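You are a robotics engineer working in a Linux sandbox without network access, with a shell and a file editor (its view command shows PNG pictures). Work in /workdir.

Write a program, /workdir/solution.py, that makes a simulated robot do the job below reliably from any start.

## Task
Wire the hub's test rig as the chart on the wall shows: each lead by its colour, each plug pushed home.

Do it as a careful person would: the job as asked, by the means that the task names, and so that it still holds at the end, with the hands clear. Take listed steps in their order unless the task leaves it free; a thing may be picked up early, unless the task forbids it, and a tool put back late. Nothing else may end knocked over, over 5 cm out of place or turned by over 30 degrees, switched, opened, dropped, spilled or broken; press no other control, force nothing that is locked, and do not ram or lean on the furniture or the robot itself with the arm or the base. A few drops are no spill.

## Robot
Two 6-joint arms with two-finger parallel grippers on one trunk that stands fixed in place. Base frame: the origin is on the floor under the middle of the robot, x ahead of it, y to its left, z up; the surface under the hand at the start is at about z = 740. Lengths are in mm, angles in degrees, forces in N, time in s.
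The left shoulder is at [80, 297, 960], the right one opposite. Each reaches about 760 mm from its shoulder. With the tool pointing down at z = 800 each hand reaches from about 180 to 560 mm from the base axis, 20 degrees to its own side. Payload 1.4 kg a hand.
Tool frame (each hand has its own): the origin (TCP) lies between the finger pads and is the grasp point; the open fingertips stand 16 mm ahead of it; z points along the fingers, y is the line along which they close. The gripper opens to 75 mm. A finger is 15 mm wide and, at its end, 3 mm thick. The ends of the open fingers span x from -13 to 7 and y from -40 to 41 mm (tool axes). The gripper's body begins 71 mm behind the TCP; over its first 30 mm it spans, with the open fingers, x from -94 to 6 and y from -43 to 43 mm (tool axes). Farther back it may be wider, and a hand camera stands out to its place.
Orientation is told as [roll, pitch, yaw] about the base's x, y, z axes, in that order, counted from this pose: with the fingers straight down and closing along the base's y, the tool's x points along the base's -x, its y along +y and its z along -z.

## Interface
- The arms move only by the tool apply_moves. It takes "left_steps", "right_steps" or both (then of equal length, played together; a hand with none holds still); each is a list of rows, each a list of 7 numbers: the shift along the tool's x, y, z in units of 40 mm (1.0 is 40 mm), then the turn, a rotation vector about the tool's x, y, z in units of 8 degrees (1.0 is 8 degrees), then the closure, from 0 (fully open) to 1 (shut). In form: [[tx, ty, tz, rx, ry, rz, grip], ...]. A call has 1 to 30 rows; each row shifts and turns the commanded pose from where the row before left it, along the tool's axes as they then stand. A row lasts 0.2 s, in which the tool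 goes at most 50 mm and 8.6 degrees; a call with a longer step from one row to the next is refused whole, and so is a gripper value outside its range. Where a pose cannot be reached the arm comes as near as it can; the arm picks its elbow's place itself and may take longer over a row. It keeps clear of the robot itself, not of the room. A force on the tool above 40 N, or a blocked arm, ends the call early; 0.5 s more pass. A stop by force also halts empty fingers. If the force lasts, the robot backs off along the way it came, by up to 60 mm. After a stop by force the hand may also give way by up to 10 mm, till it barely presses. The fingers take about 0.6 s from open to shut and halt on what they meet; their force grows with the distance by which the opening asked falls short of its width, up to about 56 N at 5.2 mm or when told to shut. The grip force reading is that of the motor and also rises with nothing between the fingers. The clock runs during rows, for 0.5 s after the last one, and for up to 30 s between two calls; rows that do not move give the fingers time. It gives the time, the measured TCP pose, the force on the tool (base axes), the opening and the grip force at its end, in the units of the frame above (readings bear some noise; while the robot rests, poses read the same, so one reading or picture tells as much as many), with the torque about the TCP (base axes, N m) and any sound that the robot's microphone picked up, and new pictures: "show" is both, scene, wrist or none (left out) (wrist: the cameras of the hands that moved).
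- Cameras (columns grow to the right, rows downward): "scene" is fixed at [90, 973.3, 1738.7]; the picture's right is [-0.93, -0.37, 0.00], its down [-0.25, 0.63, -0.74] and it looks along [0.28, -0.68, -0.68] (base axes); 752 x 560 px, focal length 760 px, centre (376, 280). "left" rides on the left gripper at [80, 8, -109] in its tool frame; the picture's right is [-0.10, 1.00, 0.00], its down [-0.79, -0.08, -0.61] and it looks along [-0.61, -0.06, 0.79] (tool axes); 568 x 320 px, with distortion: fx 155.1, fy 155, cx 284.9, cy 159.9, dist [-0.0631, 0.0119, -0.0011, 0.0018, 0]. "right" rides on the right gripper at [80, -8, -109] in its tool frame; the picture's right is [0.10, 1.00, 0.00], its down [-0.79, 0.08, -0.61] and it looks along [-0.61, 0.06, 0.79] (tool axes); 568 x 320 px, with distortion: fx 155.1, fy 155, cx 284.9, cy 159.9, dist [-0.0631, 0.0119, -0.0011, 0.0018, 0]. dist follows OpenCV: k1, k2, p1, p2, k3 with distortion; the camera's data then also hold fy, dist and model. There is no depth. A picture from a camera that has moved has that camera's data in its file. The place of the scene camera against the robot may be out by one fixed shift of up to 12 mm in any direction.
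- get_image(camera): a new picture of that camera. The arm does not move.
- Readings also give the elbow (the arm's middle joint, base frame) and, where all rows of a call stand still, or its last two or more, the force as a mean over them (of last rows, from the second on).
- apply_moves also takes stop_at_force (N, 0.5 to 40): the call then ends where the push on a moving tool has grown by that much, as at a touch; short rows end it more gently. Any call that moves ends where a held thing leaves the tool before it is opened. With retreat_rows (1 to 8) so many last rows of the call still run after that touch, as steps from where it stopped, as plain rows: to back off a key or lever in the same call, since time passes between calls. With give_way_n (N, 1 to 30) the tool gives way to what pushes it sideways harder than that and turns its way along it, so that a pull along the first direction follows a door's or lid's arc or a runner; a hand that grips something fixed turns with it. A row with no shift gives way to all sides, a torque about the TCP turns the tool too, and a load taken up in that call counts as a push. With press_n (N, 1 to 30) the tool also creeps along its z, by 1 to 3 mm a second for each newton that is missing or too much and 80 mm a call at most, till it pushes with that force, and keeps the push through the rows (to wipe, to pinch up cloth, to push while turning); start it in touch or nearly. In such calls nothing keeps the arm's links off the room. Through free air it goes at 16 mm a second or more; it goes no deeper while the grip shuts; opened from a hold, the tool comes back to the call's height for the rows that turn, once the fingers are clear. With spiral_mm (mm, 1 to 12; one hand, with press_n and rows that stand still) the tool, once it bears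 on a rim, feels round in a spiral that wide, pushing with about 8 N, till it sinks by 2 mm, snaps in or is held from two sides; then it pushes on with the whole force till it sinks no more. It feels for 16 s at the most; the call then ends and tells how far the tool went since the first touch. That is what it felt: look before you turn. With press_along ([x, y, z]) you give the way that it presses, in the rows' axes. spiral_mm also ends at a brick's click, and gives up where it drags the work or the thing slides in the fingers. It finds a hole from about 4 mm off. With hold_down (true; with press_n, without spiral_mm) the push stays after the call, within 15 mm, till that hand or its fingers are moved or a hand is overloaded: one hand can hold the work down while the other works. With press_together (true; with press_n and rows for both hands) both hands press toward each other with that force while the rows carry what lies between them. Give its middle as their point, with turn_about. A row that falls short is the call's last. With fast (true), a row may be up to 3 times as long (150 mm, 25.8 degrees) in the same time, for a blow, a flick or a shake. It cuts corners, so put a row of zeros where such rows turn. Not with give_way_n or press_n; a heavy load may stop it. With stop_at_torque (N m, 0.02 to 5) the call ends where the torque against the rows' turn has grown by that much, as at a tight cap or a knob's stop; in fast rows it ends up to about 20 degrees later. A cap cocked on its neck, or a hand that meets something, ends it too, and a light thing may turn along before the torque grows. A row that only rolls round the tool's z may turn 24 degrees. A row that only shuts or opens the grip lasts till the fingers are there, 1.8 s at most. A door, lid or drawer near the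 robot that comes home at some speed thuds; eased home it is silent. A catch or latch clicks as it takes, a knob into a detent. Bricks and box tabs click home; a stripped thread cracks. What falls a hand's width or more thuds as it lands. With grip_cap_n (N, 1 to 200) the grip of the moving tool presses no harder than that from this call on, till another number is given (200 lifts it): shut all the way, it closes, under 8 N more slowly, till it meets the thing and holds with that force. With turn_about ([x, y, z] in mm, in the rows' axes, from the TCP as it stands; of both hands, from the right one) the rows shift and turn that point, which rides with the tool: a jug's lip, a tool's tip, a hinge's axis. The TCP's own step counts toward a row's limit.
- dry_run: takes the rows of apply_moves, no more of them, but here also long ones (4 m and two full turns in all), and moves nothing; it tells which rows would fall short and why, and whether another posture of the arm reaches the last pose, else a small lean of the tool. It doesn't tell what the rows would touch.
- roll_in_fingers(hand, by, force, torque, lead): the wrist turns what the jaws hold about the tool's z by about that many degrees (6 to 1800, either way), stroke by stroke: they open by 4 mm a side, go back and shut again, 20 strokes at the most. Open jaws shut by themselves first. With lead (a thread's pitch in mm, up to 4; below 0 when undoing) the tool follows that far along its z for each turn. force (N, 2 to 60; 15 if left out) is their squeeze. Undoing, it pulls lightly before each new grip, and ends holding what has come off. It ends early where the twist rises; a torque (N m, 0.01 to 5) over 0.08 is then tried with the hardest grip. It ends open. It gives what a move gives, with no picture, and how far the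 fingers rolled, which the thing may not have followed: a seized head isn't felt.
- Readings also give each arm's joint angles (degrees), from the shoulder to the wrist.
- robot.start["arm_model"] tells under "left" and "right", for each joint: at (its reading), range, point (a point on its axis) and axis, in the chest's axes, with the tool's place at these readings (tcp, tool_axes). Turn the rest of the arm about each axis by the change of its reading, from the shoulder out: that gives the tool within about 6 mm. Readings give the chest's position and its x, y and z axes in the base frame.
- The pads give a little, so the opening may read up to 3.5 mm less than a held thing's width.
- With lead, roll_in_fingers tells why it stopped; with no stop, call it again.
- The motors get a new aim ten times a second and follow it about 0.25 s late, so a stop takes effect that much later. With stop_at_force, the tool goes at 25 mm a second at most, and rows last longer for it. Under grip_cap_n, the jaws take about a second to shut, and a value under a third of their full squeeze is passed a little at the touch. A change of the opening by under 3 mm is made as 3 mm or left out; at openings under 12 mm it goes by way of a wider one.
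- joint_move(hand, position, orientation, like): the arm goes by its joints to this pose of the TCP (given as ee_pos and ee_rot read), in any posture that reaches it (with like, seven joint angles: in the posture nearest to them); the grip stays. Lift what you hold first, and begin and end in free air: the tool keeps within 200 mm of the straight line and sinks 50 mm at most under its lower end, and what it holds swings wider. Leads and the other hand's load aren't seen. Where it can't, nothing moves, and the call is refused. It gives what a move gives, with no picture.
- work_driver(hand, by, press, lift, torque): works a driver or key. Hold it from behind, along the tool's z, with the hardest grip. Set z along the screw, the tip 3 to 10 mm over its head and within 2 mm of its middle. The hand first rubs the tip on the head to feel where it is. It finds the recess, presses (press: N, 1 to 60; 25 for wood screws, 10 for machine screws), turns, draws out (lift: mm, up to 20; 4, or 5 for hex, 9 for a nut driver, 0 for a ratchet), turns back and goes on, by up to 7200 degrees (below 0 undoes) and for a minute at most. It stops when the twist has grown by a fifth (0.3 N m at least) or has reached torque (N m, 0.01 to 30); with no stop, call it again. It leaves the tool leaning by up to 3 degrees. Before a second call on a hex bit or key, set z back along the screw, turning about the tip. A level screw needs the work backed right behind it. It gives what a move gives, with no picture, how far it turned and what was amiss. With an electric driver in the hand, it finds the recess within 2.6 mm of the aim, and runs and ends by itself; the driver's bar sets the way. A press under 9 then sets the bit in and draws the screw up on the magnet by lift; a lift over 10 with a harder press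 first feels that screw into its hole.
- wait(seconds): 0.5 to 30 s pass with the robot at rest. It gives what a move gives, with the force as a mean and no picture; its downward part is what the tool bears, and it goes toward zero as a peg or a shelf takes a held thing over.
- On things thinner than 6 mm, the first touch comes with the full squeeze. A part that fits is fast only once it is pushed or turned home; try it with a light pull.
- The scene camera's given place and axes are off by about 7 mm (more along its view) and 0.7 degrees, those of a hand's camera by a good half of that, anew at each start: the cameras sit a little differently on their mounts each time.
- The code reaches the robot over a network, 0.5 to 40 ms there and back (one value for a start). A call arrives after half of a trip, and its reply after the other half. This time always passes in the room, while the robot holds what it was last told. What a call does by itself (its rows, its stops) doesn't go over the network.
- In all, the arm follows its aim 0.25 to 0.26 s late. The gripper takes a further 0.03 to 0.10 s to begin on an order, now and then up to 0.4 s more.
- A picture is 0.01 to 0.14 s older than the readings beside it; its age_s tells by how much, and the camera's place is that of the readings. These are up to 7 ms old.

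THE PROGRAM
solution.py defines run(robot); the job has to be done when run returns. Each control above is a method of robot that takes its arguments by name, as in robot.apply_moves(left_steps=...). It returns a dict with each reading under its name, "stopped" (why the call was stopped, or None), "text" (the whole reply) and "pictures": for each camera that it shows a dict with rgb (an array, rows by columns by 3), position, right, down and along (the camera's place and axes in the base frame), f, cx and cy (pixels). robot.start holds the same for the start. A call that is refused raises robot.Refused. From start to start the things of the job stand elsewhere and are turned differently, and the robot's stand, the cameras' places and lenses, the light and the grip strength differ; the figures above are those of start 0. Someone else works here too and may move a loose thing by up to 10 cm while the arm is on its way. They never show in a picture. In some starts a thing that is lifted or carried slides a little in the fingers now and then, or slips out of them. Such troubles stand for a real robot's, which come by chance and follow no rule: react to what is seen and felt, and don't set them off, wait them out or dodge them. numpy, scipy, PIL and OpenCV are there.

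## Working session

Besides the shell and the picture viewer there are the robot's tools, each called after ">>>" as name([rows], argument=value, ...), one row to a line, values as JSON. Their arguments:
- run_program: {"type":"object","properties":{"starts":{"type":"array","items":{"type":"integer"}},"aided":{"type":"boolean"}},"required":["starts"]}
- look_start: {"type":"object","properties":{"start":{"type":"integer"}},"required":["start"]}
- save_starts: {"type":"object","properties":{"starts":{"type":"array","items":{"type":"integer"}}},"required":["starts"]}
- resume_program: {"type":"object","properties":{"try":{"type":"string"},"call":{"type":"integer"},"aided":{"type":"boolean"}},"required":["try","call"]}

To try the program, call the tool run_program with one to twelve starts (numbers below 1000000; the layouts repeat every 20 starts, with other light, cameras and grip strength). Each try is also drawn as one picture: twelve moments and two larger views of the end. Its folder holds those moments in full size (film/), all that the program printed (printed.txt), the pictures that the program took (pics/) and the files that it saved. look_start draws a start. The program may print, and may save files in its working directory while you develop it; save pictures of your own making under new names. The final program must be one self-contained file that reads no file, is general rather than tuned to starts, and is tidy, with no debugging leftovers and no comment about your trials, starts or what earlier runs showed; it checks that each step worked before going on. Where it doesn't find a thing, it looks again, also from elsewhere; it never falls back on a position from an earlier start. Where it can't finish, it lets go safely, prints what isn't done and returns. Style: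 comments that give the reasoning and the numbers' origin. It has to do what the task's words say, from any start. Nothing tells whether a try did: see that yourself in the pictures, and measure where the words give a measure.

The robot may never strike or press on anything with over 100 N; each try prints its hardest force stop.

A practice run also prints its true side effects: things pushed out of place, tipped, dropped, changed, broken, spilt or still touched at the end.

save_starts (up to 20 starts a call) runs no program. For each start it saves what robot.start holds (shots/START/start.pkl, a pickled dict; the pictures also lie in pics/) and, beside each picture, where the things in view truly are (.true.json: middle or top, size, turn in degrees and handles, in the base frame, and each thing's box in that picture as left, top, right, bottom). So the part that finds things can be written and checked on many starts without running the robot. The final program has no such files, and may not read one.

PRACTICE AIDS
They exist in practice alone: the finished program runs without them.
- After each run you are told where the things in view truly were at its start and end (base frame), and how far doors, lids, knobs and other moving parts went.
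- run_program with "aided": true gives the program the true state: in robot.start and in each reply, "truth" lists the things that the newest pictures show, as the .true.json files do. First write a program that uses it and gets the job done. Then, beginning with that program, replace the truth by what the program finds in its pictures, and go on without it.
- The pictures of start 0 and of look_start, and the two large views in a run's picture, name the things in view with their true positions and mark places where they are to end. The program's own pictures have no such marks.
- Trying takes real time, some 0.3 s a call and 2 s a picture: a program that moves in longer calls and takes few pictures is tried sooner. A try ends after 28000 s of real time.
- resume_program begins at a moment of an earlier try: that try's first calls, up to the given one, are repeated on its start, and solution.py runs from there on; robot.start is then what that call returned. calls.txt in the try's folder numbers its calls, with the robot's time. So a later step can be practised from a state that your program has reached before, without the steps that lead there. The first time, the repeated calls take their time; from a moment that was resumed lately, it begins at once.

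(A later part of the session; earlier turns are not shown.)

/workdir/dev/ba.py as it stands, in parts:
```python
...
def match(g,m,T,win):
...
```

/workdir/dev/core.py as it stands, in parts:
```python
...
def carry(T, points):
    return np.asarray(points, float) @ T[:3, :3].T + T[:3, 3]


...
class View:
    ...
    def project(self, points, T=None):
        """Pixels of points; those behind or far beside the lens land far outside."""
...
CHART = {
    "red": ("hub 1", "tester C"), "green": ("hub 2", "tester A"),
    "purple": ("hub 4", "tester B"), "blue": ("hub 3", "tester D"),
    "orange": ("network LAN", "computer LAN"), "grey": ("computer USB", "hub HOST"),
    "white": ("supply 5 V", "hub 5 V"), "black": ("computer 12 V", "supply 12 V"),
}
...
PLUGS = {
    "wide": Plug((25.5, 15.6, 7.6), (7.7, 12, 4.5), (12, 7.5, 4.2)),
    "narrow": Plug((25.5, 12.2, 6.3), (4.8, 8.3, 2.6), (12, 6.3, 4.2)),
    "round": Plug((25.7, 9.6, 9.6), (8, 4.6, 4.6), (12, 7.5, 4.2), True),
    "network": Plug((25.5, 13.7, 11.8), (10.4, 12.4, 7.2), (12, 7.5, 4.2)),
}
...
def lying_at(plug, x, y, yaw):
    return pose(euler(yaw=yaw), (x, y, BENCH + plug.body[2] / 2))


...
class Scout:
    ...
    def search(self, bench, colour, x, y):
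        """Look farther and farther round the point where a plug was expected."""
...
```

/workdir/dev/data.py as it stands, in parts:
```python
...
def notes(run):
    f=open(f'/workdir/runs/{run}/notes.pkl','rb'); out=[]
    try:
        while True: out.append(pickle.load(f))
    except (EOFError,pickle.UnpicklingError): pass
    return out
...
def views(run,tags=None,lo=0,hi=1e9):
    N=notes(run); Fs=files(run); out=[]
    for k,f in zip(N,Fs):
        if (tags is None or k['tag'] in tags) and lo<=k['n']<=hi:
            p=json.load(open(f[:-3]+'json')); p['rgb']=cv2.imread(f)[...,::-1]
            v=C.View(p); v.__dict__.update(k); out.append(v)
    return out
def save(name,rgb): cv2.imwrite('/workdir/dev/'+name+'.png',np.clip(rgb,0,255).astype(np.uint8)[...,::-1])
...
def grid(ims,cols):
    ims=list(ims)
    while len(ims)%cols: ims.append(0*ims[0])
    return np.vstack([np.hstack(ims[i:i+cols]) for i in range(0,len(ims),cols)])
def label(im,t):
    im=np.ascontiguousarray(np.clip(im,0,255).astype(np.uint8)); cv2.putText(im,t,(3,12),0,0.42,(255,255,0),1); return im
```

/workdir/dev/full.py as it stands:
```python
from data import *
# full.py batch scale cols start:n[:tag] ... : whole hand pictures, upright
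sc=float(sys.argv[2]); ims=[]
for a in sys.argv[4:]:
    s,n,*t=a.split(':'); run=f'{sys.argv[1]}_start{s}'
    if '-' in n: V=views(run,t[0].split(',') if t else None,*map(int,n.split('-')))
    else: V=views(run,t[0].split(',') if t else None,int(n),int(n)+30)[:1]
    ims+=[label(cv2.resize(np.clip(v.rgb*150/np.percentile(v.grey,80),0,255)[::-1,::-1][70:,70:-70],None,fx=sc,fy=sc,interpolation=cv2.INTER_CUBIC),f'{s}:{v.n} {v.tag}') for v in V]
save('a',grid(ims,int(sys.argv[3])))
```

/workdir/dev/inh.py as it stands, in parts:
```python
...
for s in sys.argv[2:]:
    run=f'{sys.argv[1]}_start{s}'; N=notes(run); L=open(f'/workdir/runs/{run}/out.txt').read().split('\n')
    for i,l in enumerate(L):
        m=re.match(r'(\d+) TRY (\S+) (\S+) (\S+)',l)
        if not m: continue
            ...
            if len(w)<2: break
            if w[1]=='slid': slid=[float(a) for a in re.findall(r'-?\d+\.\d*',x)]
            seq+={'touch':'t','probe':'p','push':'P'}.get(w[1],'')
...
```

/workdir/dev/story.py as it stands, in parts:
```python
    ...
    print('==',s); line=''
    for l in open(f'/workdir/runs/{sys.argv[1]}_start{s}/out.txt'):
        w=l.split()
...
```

View /workdir/dev/a.png

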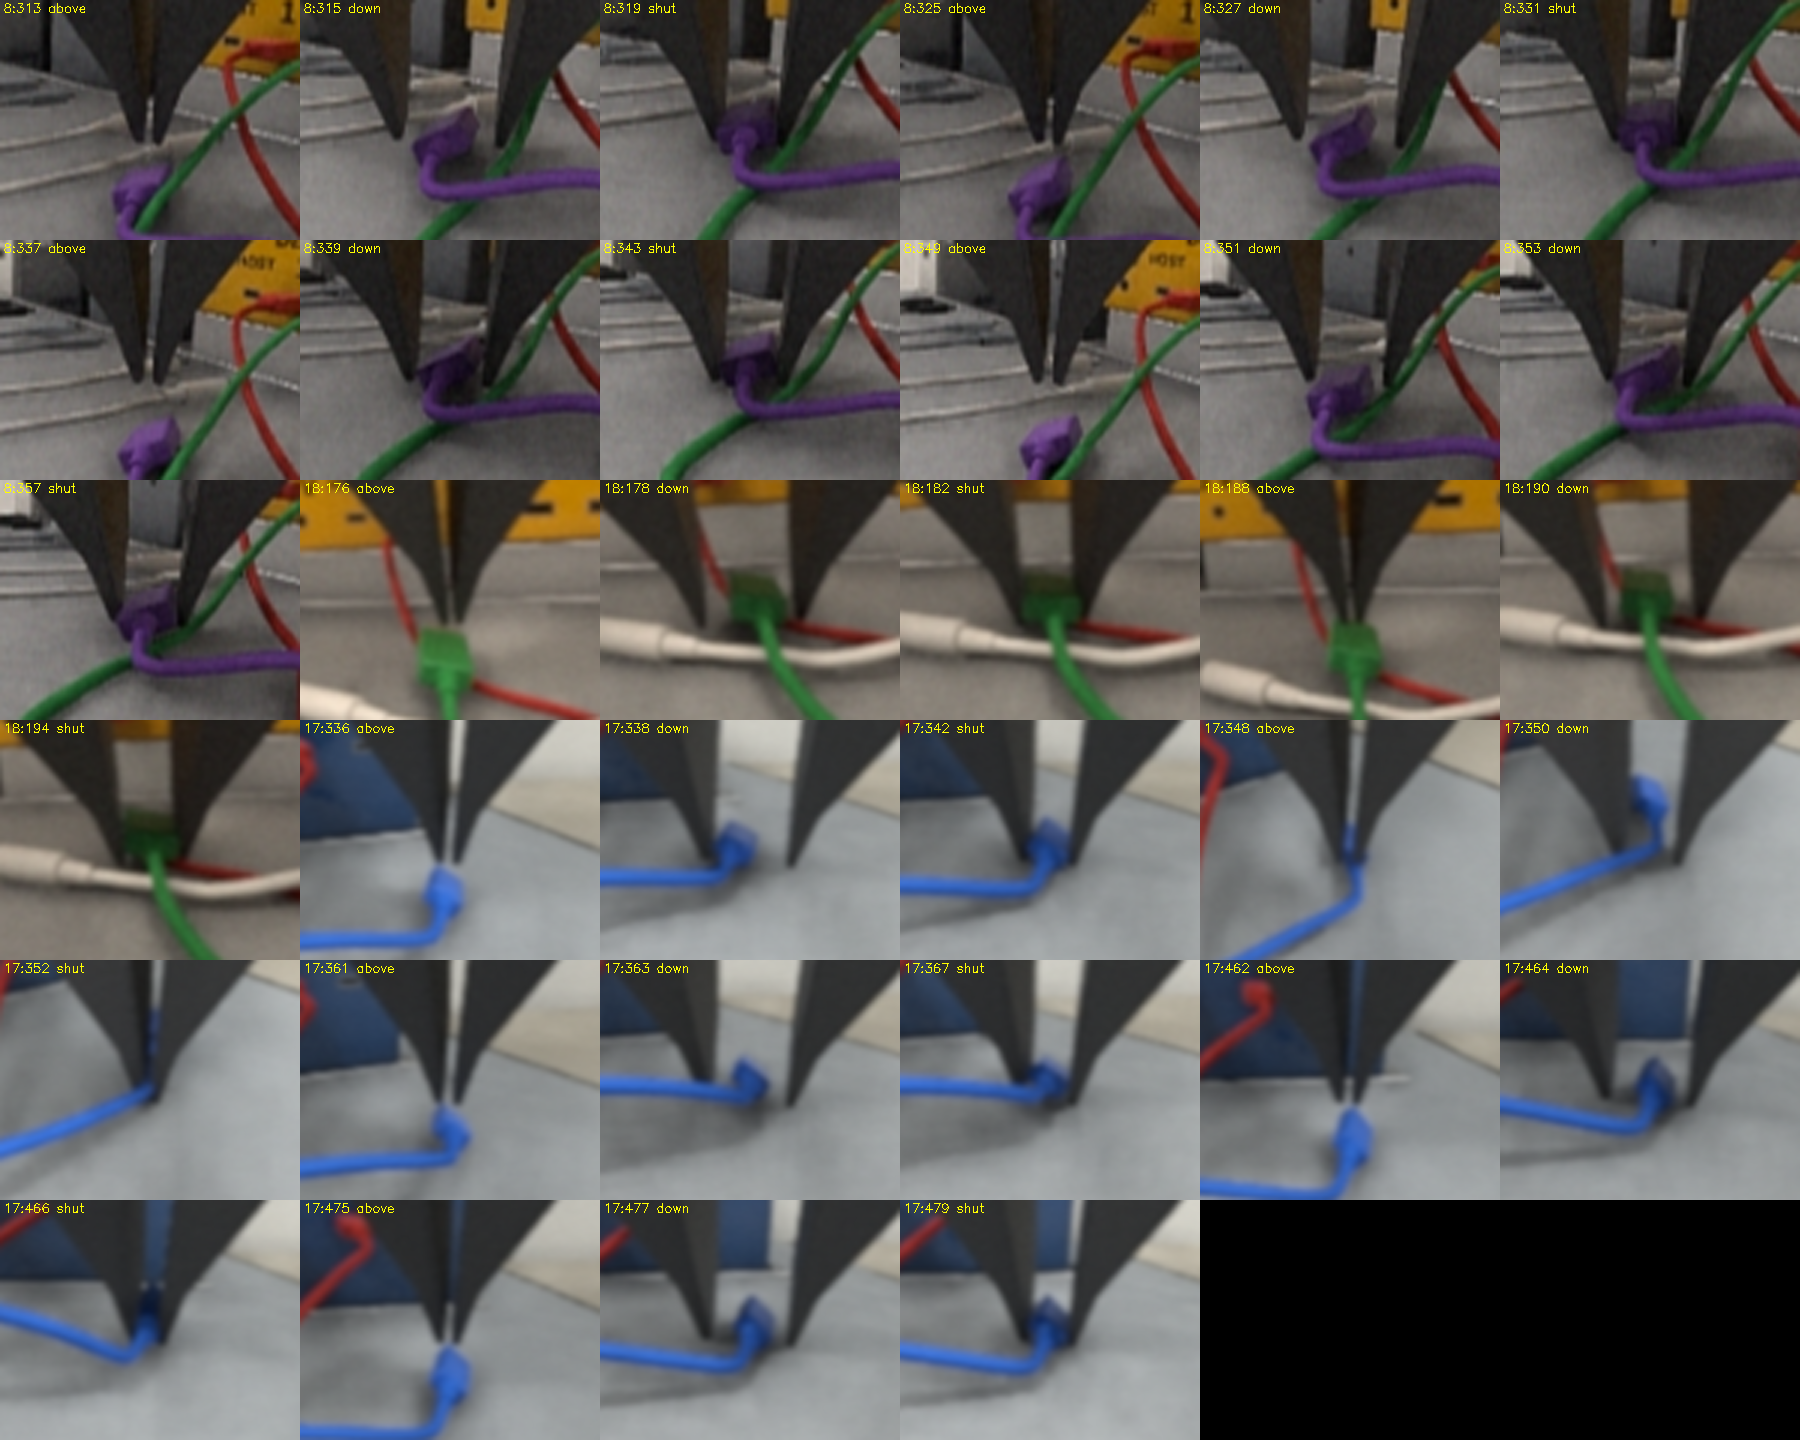

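```bash
cd /workdir/dev && cat > pushes.py <<'EOF'
from data import *
import re
KC={n.replace(' ','_'):c for c,ss in C.CHART.items() for n in ss}
kinds=sys.argv[2].split(',')
for s in sys.argv[3:]:
    run=f'{sys.argv[1]}_start{s}'; N=notes(run); L=open(f'/workdir/runs/{run}/out.txt').read().split('\n')
    byn={k['n']:k for k in N}
    for i,l in enumerate(L):
        m=re.match(r'(\d+) TRY (\S+) (\S+) (\S+)',l)
        if not m or m[3] not in kinds and kinds!=['fail']: continue
        col=KC[m[2]]; out=''; res='?'
        for x in L[i+1:]:
            w=x.split()
            if len(w)<2: break
            f=lambda: [float(a) for a in re.findall(r'-?\d+\.\d*',x.split(None,2)[2])]
            if w[1]=='slid': v=f(); out+=f' slid z{v[2]:.1f} p{v[4]:.0f}'
            if w[1]=='touch': out=out.split(' |')[0]
            if w[1] in('probe','push'):
                v=f(); k=byn[int(w[0])]; tr=[t for t in k['truth'] or [] if col in t['name'] and 'plug' in t['name']]; tt=''
                if tr:
                    P=C.carry(k['rig']@k['tool'],[0,0,12]); t=min(tr,key=lambda t:np.linalg.norm(np.array(t['centre'])-P))
                    tt=f" T(x{t['centre'][0]%50:.0f} z{t['centre'][2]-788:.0f} y{(t['yaw']+180)%180-90:.0f} p{90-t.get('tilt',0)})"
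                out+=f" | {w[1][:2]} {v[0]:.1f},{v[1]:.1f},{v[2]:.1f} r{v[3]:.0f},{v[4]:.0f},{v[5]:.0f}"+tt
            if w[1] in('DONE','FAILED'): res=w[1][0]; break
        if kinds!=['fail'] or res=='F' or out.count('pu')>1: print(f'{res} {s}:{m[1]} {m[2][:9]} d{m[4]}{out}')
EOF
python pushes.py 019 network 1 3 4 5 8 10 12 14 15 17 18 19 | sort
```

```text
D 10:402 network_L d0.14 slid z0.5 p-0 | pr 5.5,0.1,0.5 r-0,1,-0 T(x25 z0 y0 p1) | pu 10.2,-0.0,0.3 r0,0,-0 T(x30 z0 y0 p0)
D 10:425 computer_ d0.00 slid z-0.1 p-1 | pr 3.6,0.2,0.3 r0,1,0 T(x24 z0 y0 p1) | pu 9.2,0.2,0.3 r1,0,0 T(x30 z0 y0 p1)
D 12:396 network_L d0.07 slid z1.4 p-2 | pr 3.5,-0.0,0.4 r0,0,-0 T(x24 z0 y0 p0) | pu 9.2,-0.2,0.5 r-0,0,0 T(x30 z0 y0 p0)
D 12:417 computer_ d0.07 slid z1.0 p-3 | pr 3.7,0.2,0.4 r-0,-0,0 T(x24 z0 y0 p-1) | pu 9.2,0.3,0.5 r-0,-1,0 T(x30 z0 y0 p-1)
D 14:378 network_L d0.07 slid z0.4 p-0 | pr 3.9,0.1,-0.0 r-0,-2,0 T(x24 z-1 y0 p-2) | pu 9.8,0.2,0.2 r0,-2,-0 T(x29 z-1 y0 p-2)
D 14:431 computer_ d0.07 slid z-0.6 p-1 | pr 3.7,0.3,-0.4 r0,-1,0 T(x23 z-1 y0 p-2) | pu 5.8,0.2,-0.2 r0,-2,0 T(x25 z-1 y0 p-2) | pu 9.8,0.1,0.5 r0,-2,0 T(x29 z-1 y0 p-2)
D 15:361 network_L d0.07 slid z0.5 p-1 | pr 4.5,0.2,0.7 r-0,0,0 T(x24 z0 y0 p-1) | pu 9.1,0.5,0.9 r-0,-0,0 T(x30 z0 y0 p-1)
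D 15:383 computer_ d0.00 slid z0.1 p-2 | pr 3.3,0.3,0.2 r0,1,0 T(x24 z0 y0 p0) | pu 8.6,0.5,0.4 r0,0,0 T(x30 z0 y0 p-1)
D 17:503 network_L d0.14 slid z2.1 p-3 | pr 2.3,-0.2,0.3 r-0,-2,-1 T(x23 z-1 y-1 p-2) | pu 4.5,-0.3,0.6 r-0,-3,-1 T(x26 z-1 y-1 p-2) | pu 8.4,-0.2,0.8 r-0,-4,-1 T(x29 z-1 y-1 p-3)
D 17:640 computer_ d0.14 slid z-0.6 p-1 | pr 2.4,0.1,0.1 r-1,-2,-0 T(x23 z-1 y-1 p-3) | pu 5.2,0.1,0.1 r-0,-2,-1 T(x26 z-1 y-1 p-3) | pu 9.2,0.0,0.9 r-0,-2,-1 T(x29 z0 y-1 p-1)
D 19:370 network_L d0.07 slid z-0.0 p2 | pr 1.1,0.2,0.8 r0,1,0 T(x20 z1 y0 p3) | pu 10.0,0.3,0.5 r0,1,0 T(x29 z1 y0 p3)
D 19:393 computer_ d0.14 slid z-0.1 p-3 | pr 3.4,-0.1,0.1 r-0,0,-0 T(x24 z0 y0 p0) | pu 9.4,0.1,-0.0 r-0,-0,-0 T(x30 z0 y0 p-1)
D 1:319 network_L d0.14 slid z-0.9 p1 | pr 3.2,0.1,-0.1 r-0,-0,-0 T(x24 z-1 y-1 p-2) | pu 8.7,0.1,0.3 r-0,-1,-0 T(x29 z-1 y0 p-2)
D 1:341 computer_ d0.14 slid z0.1 p-4 | pr 3.0,0.0,0.7 r-0,-0,-0 T(x24 z0 y0 p-1) | pu 8.8,0.2,0.7 r-1,-1,-0 T(x29 z-1 y0 p-2)
D 3:377 network_L d0.00 slid z-0.4 p0 | pr 0.4,-0.2,0.3 r-0,1,-0 T(x20 z0 y0 p1) | pu 9.9,0.3,0.5 r-0,-0,-0 T(x29 z0 y0 p0)
D 3:429 computer_ d0.00 slid z2.1 p-6 | pr 3.4,0.0,1.5 r-0,-0,-0 T(x23 z1 y0 p1) | pu 9.4,0.1,1.4 r-1,-1,-1 T(x29 z0 y-1 p1)
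D 4:435 network_L d0.14 slid z-0.5 p-0 | pr 5.1,0.2,0.2 r-0,-1,-0 T(x24 z0 y0 p0) | pu 10.4,0.2,0.3 r0,-1,-1 T(x29 z0 y0 p-1)
D 4:458 computer_ d0.00 slid z-0.4 p1 | pr 3.7,0.7,0.2 r0,2,-1 T(x24 z1 y-1 p2) | pu 9.3,0.4,0.1 r0,1,-1 T(x29 z0 y-1 p1)
D 5:376 network_L d0.14 slid z0.6 p1 | pr 2.9,0.3,0.5 r-0,2,-0 T(x23 z1 y-1 p2) | pu 9.0,0.3,0.5 r-0,2,-0 T(x29 z0 y-1 p1)
D 5:437 computer_ d0.14 slid z-1.3 p-2 | pr 4.5,0.2,0.3 r0,-0,-0 T(x24 z0 y0 p-1) | pu 9.8,0.3,0.4 r0,-1,0 T(x29 z0 y0 p-1)
D 8:462 network_L d0.07 slid z0.2 p0 | pr 2.9,0.2,0.2 r-0,0,0 T(x23 z0 y0 p0) | pu 9.4,0.1,0.3 r-0,0,0 T(x30 z0 y0 p0)
D 8:487 computer_ d0.00 slid z0.3 p-3 | pr 4.0,0.2,0.5 r-0,-1,-0 T(x24 z0 y-1 p-1) | pu 9.3,0.2,0.7 r-0,-1,-0 T(x29 z0 y0 p-1)
F 14:400 computer_ d0.07 slid z-0.4 p-2 | pr 0.8,0.0,0.8 r-0,0,0 T(x21 z2 y0 p4) | pu 4.7,-0.0,0.7 r-0,-0,-0 T(x25 z1 y0 p4) | pu 6.7,-0.0,0.5 r-0,-0,-0 T(x27 z1 y0 p3)
F 15:330 network_L d0.07 slid z0.8 p-1 | pr 3.0,0.3,0.4 r1,-2,0 T(x23 z-1 y0 p-2) | pu 4.9,0.3,0.4 r1,-2,1 T(x25 z-1 y0 p-2) | pu 6.9,0.2,0.5 r0,-2,1 T(x27 z-1 y0 p-2)
F 17:540 computer_ d0.14 slid z0.0 p-1 | pr 2.2,-0.1,0.5 r-1,-3,-1 T(x24 z-1 y-1 p-2) | pu 3.9,0.0,0.6 r-1,-3,-2 T(x25 z-1 y-2 p-3) | pu 4.0,0.0,0.6 r-1,-3,-2 T(x25 z-1 y-2 p-2)
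F 17:579 computer_ d0.00 slid z1.5 p-2
F 17:603 computer_ d0.07 slid z1.0 p-4 | pr -0.1,0.0,0.2 r-2,-4,-1 T(x20 z-2 y-1 p-5) | pu 1.5,0.0,0.3 r-1,-4,-2 T(x22 z-2 y-2 p-5) | pu 2.1,0.1,0.4 r-2,-5,-2 T(x23 z-2 y-3 p-5)
F 18:489 network_L d0.00 slid z-0.0 p-1 | pr 3.9,0.1,0.6 r1,-2,-0 T(x23 z-1 y0 p-2) | pu 5.7,-0.2,0.6 r1,-2,-0 T(x25 z-1 y0 p-2) | pu 7.4,-0.2,0.7 r0,-3,0 T(x26 z-1 y0 p-3)
F 18:518 network_L d0.07 slid z0.2 p-1 | pr 4.5,0.1,0.4 r0,-2,-0 T(x24 z-1 y0 p-2) | pu 6.3,-0.0,0.5 r0,-2,0 T(x25 z-1 y0 p-2) | pu 7.8,0.1,0.7 r0,-2,0 T(x27 z-1 y0 p-2)
F 18:545 network_L d0.00 slid z0.1 p-0 | pr 3.8,0.5,0.2 r0,-3,0 T(x23 z-1 y0 p-2) | pu 5.5,0.3,0.2 r0,-3,0 T(x25 z-1 y0 p-2) | pu 5.5,0.3,0.2 r0,-3,1 T(x25 z-1 y1 p-2)
F 18:572 network_L d0.00 slid z0.9 p-1 | pr 3.8,-0.1,0.6 r1,-2,0 T(x23 z-1 y1 p-2) | pu 5.6,-0.1,0.6 r1,-2,1 T(x25 z-1 y1 p-2) | pu 5.7,-0.0,0.7 r1,-2,1 T(x25 z-1 y1 p-2)
F 18:635 computer_ d0.14 slid z0.0 p-0 | pr 0.1,0.1,1.9 r-0,1,0 T(x21 z5 y0 p14) | pu 1.0,0.1,1.8 r-1,2,1 T(x22 z5 y1 p15) | pu -0.8,0.1,2.1 r-1,3,1 T(x20 z6 y1 p15)
F 18:742 computer_ d0.00 slid z0.1 p-2 | pr 2.3,0.5,-0.3 r0,-2,-0 T(x23 z-1 y0 p-3) | pu 3.9,0.4,-0.2 r0,-2,-0 T(x25 z-1 y0 p-3) | pu 5.1,0.4,-0.2 r0,-2,0 T(x26 z-1 y0 p-3)
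F 3:401 computer_ d0.07 slid z0.6 p-4 | pr 2.1,0.3,0.1 r-1,-2,-0 T(x23 z-1 y-1 p-3) | pu 4.0,0.2,0.1 r-1,-2,-0 T(x25 z-1 y-1 p-3) | pu 5.5,0.2,0.2 r-1,-2,-1 T(x26 z-1 y-1 p-3)
F 5:408 computer_ d0.00 slid z-0.1 p-4 | pr 4.0,0.4,0.3 r0,-2,0 T(x23 z-1 y0 p-2) | pu 8.0,0.3,0.5 r0,-2,-0 T(x27 z-1 y0 p-2) | pu 8.2,0.3,0.7 r0,-3,0 T(x27 z-1 y0 p-3)
F 8:432 network_L d0.00 slid z0.1 p-1 | pr 1.3,0.1,-0.8 r-0,1,-0 T(x21 z2 y0 p5) | pu 4.3,0.3,-1.0 r-0,1,0 T(x24 z2 y0 p5) | pu 4.5,0.3,-1.1 r-0,1,0 T(x25 z2 y0 p5)
```

```bash
cd /workdir/dev && python pushes.py 019 fail 1 3 4 5 8 10 12 14 15 17 18 19 | grep -v "network_L\|computer_ "| sort; python - <<'EOF'
import re,glob,numpy as np
# tool pitch at the probe before each push
for kind in ('wide','narrow','round','network'):
    R=[]
    for f in glob.glob('/workdir/runs/019_start*/out.txt'):
        k=None
        for l in open(f):
            w=l.split()
            if len(w)>3 and w[1]=='TRY': k=w[3]
            if len(w)>3 and w[1]=='probe' and k==kind: last=[float(a) for a in re.findall(r'-?\d+\.\d*',l.split(None,2)[2])]
            if len(w)>1 and w[1]=='DONE' and k==kind: R.append(last[:6])
    R=np.array(R); print(kind,len(R),R.mean(0).round(1),R.std(0).round(1))
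EOF
```

```text
D 12:209 hub_4 d0.14 slid z1.2 p-1 | pr 0.2,1.1,-0.1 r-0,1,1 | pu 0.4,1.1,-0.1 r-0,2,1 | pu 6.7,1.0,-0.2 r1,1,1
D 14:564 hub_5_V d0.14 slid z-0.9 p-0 | pr 4.5,0.2,-0.3 r-1,-2,0 T(x22 z-2 y1 p-4) | pu 6.0,0.3,-0.2 r-1,-2,0 T(x24 z-2 y1 p-4) | pu 10.4,0.5,0.8 r-1,-3,0 T(x28 z-1 y1 p-3)
D 8:580 supply_5_ d0.07 slid z-0.7 p-1 | pr 2.3,0.2,-1.0 r-1,-2,0 T(x22 z-2 y0 p-4) | pu 3.7,0.2,-0.9 r-1,-1,0 T(x23 z-2 y0 p-4) | pu 8.3,0.2,0.1 r-1,-2,0 T(x28 z-1 y0 p-2)
F 10:512 supply_5_ d0.07 slid z1.1 p-5 | pr 0.5,0.1,-1.1 r-1,-4,0 T(x21 z-3 y0 p-7) | pu 1.9,-0.2,-2.1 r-1,-3,-0 T(x23 z-3 y1 p-9) | pu 2.0,-0.2,-2.4 r-2,-3,-0 T(x23 z-4 y1 p-10)
F 12:156 hub_2 d0.07 slid z1.8 p-3 | pr 1.2,0.1,-0.1 r0,-1,0 T(x21 z-1 y1 p-1) | pu 3.9,0.2,0.0 r0,-1,0 T(x24 z0 y1 p-1) | pu 5.6,0.3,0.1 r0,-1,0 T(x26 z0 y1 p-2)
F 12:728 supply_12 d0.00 slid z0.7 p-0
F 17:297 tester_D d0.07 slid z1.5 p1 | pr -0.2,0.9,2.7 r1,2,0 | pu 0.4,0.8,2.6 r1,2,0 | pu -12.7,2.5,-3.4 r1,6,0
F 17:396 tester_D d0.00 slid z-2.8 p4 | pr -3.0,0.2,1.1 r1,1,-0
F 18:157 hub_2 d0.07 slid z-0.1 p-1
F 19:164 tester_A d0.07 slid z1.4 p-7
F 1:461 hub_5_V d0.07 slid z-0.6 p2 | pr 1.5,0.2,-1.4 r-1,-2,-1 T(x22 z-2 y1 p-5) | pu 2.8,0.3,-1.4 r-1,-2,-1 T(x23 z-2 y1 p-6) | pu 2.9,0.3,-1.4 r-1,-2,-1 T(x23 z-2 y0 p-6)
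F 1:511 hub_5_V d0.07 slid z-0.2 p1 | pr 2.1,0.4,-0.8 r-0,-1,-0 T(x22 z-2 y1 p-4) | pu 3.4,0.4,-0.8 r-0,-1,-1 T(x24 z-2 y1 p-5) | pu 3.5,0.3,-0.8 r-1,-1,-1 T(x24 z-2 y1 p-5)
F 3:145 hub_2 d0.07 slid z1.0 p-5 | pr 4.7,0.6,1.3 r0,-3,-0 T(x21 z-1 y0 p-2) | pu 8.8,0.4,1.4 r0,-3,-0 T(x25 z-1 y0 p-3) | pu 9.0,0.4,1.5 r0,-3,-0 T(x25 z-1 y0 p-3)
F 3:722 hub_1 d0.14 slid z1.4 p-4
F 3:747 hub_1 d0.00 slid z1.2 p0 | pr 1.5,-0.0,-0.3 r0,-1,-0 | pu 1.6,0.1,-0.2 r-1,0,0 | pu -3.8,-10.5,-2.5 r-2,2,-1
F 3:798 hub_1 d0.07 slid z-0.2 p0 | pr 2.9,0.0,3.1 r-0,-1,-0 | pu 3.2,-0.0,2.9 r-0,-1,-0 | pu 3.4,-0.0,3.0 r-0,-1,-1
F 4:175 hub_4 d0.14 slid z1.5 p-4
F 4:335 hub_3 d0.14 slid z0.2 p-1 | pr 2.9,0.3,-0.1 r0,-2,0 | pu 3.1,0.5,-0.1 r-0,-2,1 | pu 2.9,0.4,-0.0 r-1,-1,1
F 8:237 hub_4 d0.00 slid z0.4 p-3 | pr 0.6,0.6,2.7 r-0,0,-0 | pu 0.6,0.6,2.7 r-0,-0,-0 | pu -0.4,0.2,2.9 r0,1,0
F 8:749 hub_4 d0.14 slid z0.4 p-4 | pr 1.6,0.4,1.5 r-1,1,1 | pu 1.7,0.5,1.3 r-1,2,1 | pu -0.3,-0.2,1.4 r-1,4,1
wide 57 [ 1.7  0.3  0.2  0.1 -0.4  0. ] [1.  0.3 0.6 0.4 0.9 0.4]
narrow 58 [-1.   0.3 -0.3  0.1  0.6  0.1] [0.9 0.4 0.4 0.5 1.4 0.4]
round 37 [ 2.   0.2 -0.2 -0.1 -0.4 -0.1] [1.2 0.2 0.5 0.4 1.  0.5]
network 22 [ 3.4  0.1  0.4 -0.1 -0.1 -0.1] [1.1 0.2 0.4 0.2 1.1 0.2]
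```

```bash
cd /workdir/dev && cat > plugs.py <<'EOF'
from data import *
import re
# plugs.py batch cols start:n ... : the plug of the SIGHT at call n, in the hover views, turned upright
ims=[]
for a in sys.argv[3:]:
    s,n=a.split(':'); n=int(n); run=f'{sys.argv[1]}_start{s}'
    l=[l for l in open(f'/workdir/runs/{run}/out.txt') if l.startswith(f'{n} SIGHT')][0]
    pl=np.array(re.search(r'\[(.*?)\]',l)[1].split(),float)
    T=C.lying_at(C.PLUGS['wide'],*pl)
    for v in views(run,['hover'],n-3,n):
        A,B=np.meshgrid(np.arange(22,-50,-0.25),np.arange(22,-22,-0.25),indexing='ij')
        px=v.project(C.carry(T,np.stack([A,B,0*A+3],-1))).astype(np.float32)
        ims.append(label(cv2.remap(v.rgb*150/np.percentile(v.grey,80),px[...,0],px[...,1],cv2.INTER_CUBIC),a))
save('a',grid(ims,int(sys.argv[2])))
EOF
python plugs.py 019 10 4:329 4:384 4:169 4:193 3:85 3:716 3:737 3:790 8:231 8:741 5:312 5:226 17:291 17:388 5:334 5:370 5:402 18:629 18:734 14:394; python full.py 019 0.9 5 4:165-395:hover,lay,shut,far; mv a.png b.png; python plugs.py 019 10 4:329 4:384 4:169 4:193 3:85 3:716 3:737 3:790 8:231 8:741 5:312 5:226 17:291 17:388 5:334 5:370 5:402 18:629 18:734 14:394
```

```text
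(no output)
```

View /workdir/dev/a.png

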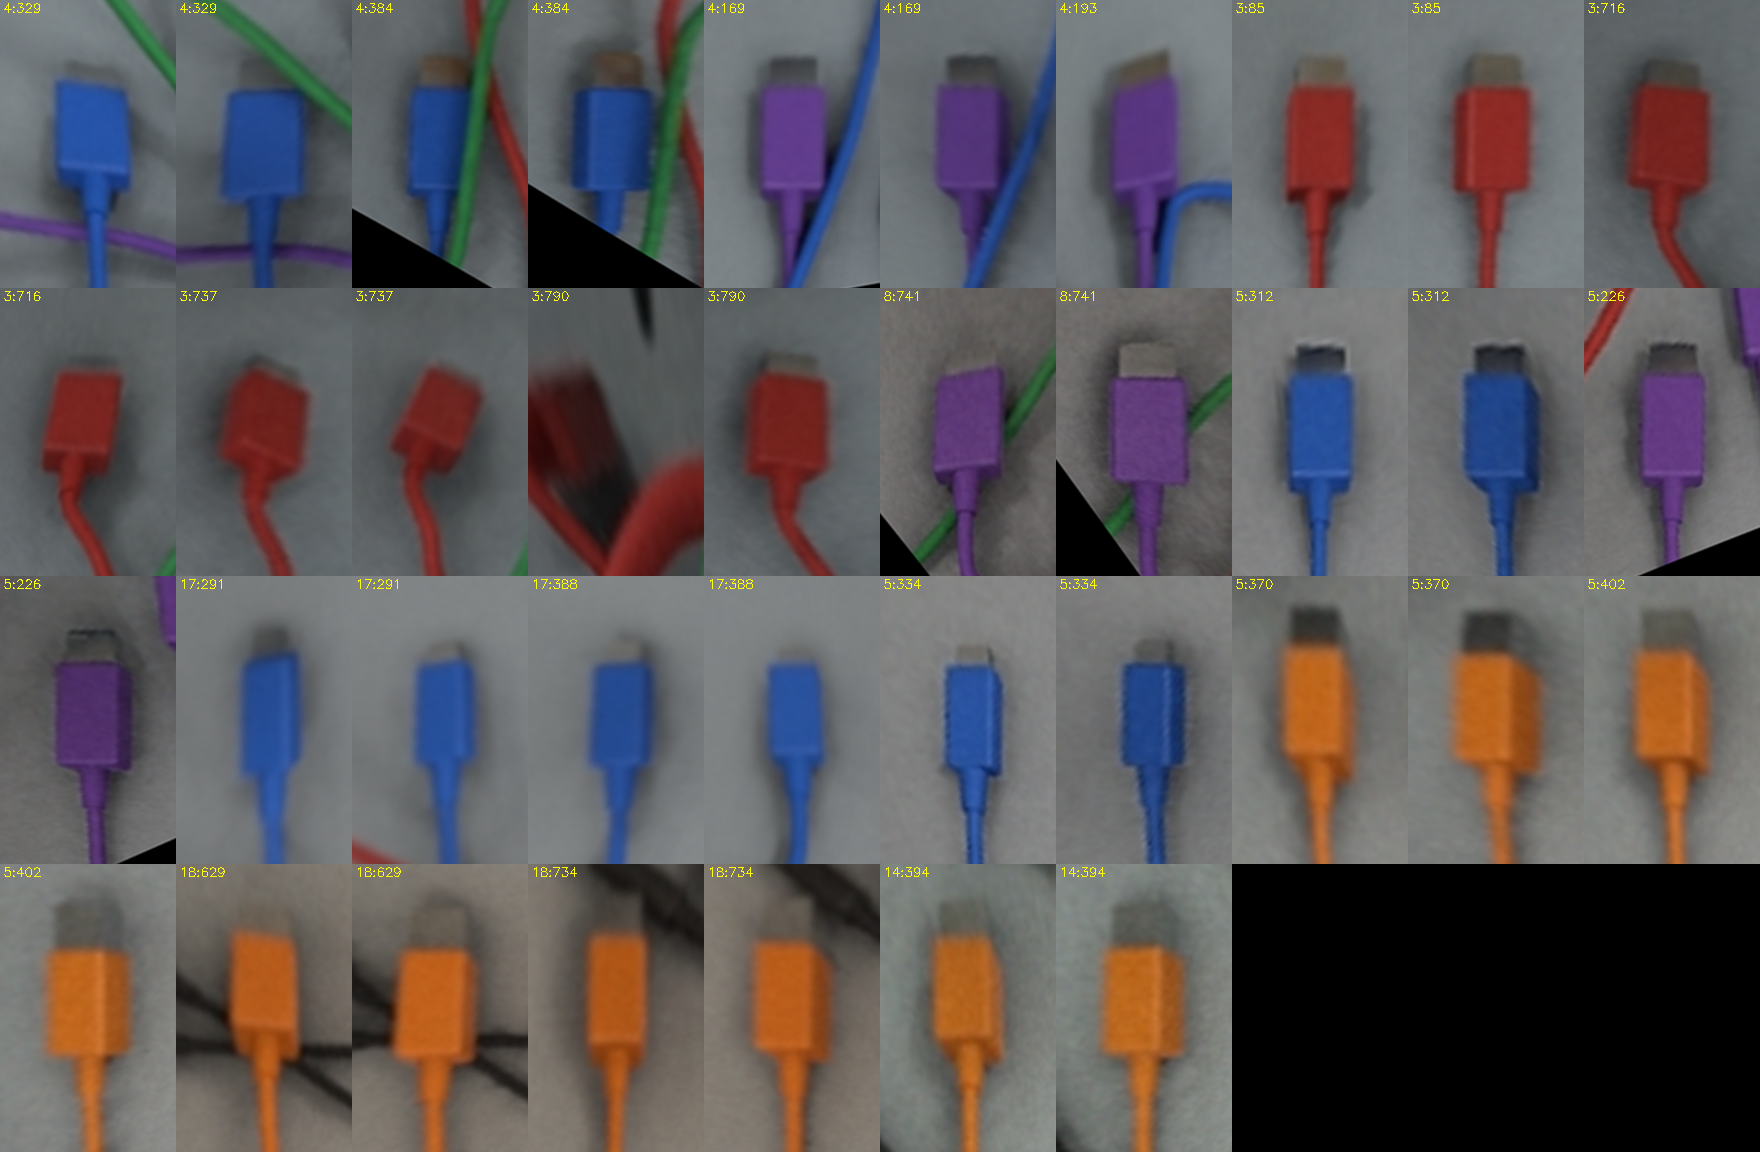

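View /workdir/dev/b.png

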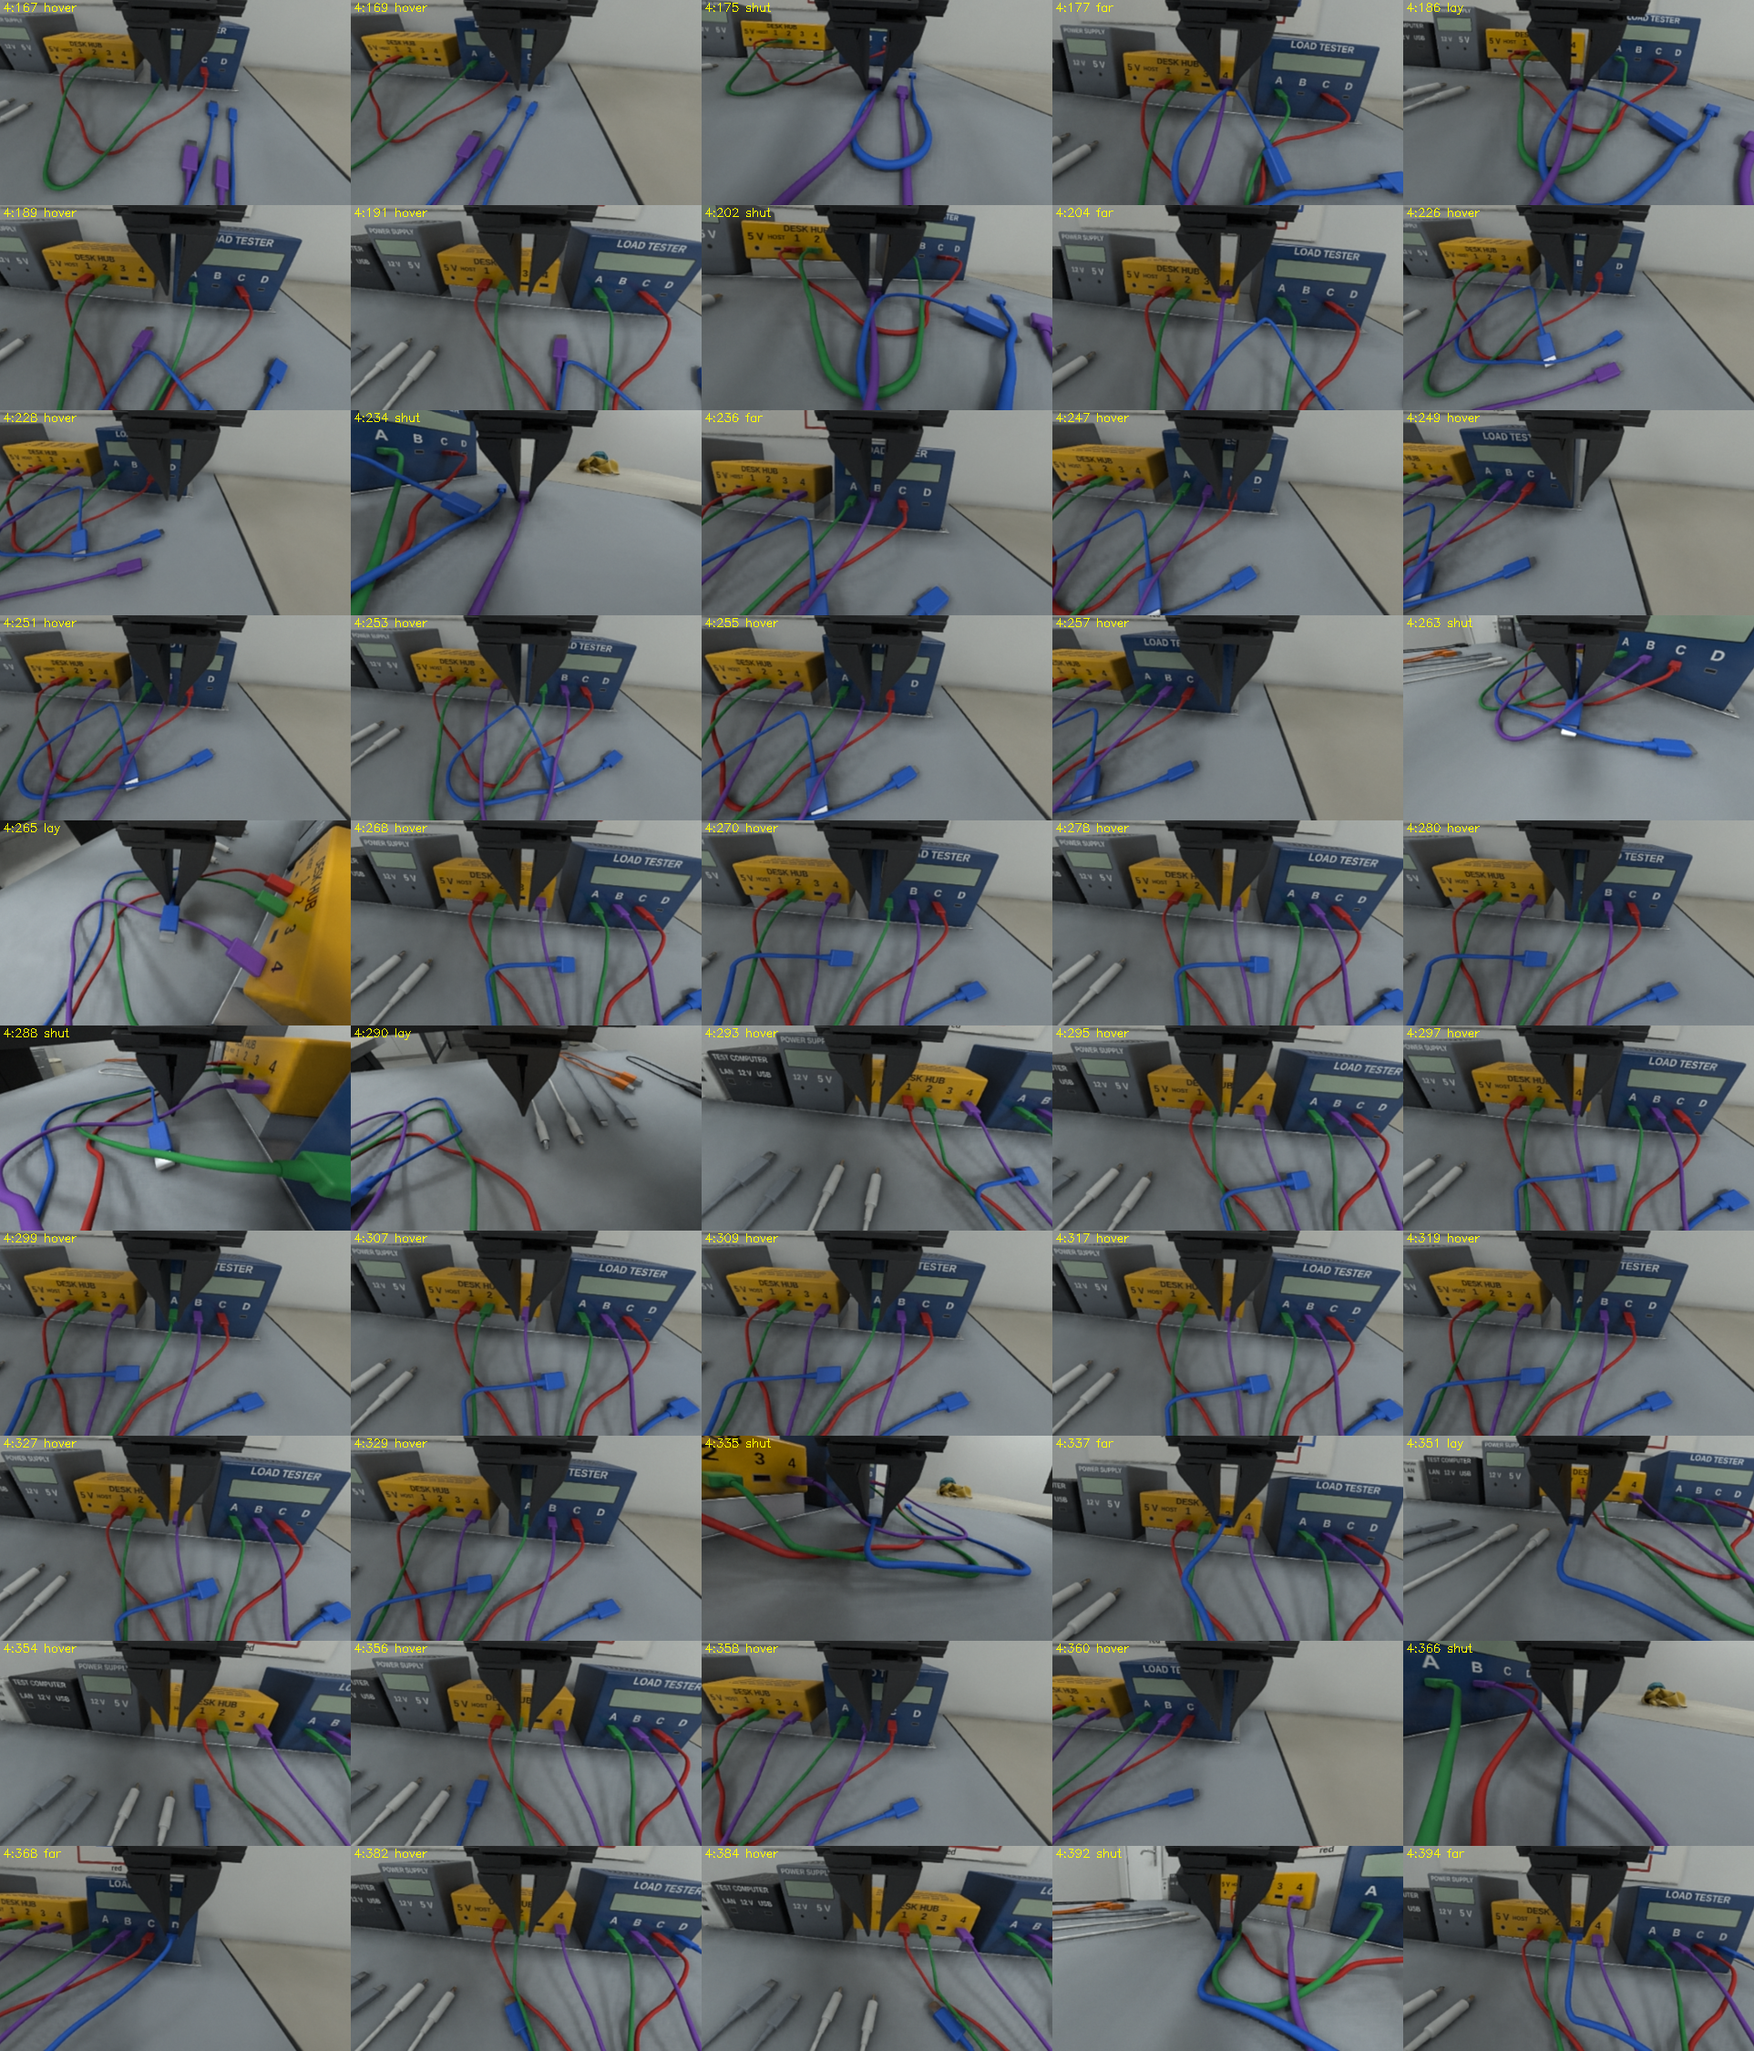

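```bash
cd /workdir/dev && python full.py 019 0.8 6 17:36-334:hover,lay,far | head; mv a.png b.png;  python full.py 019 0.8 6 18:37-295:hover,lay,far
```

```text
(no output)
```

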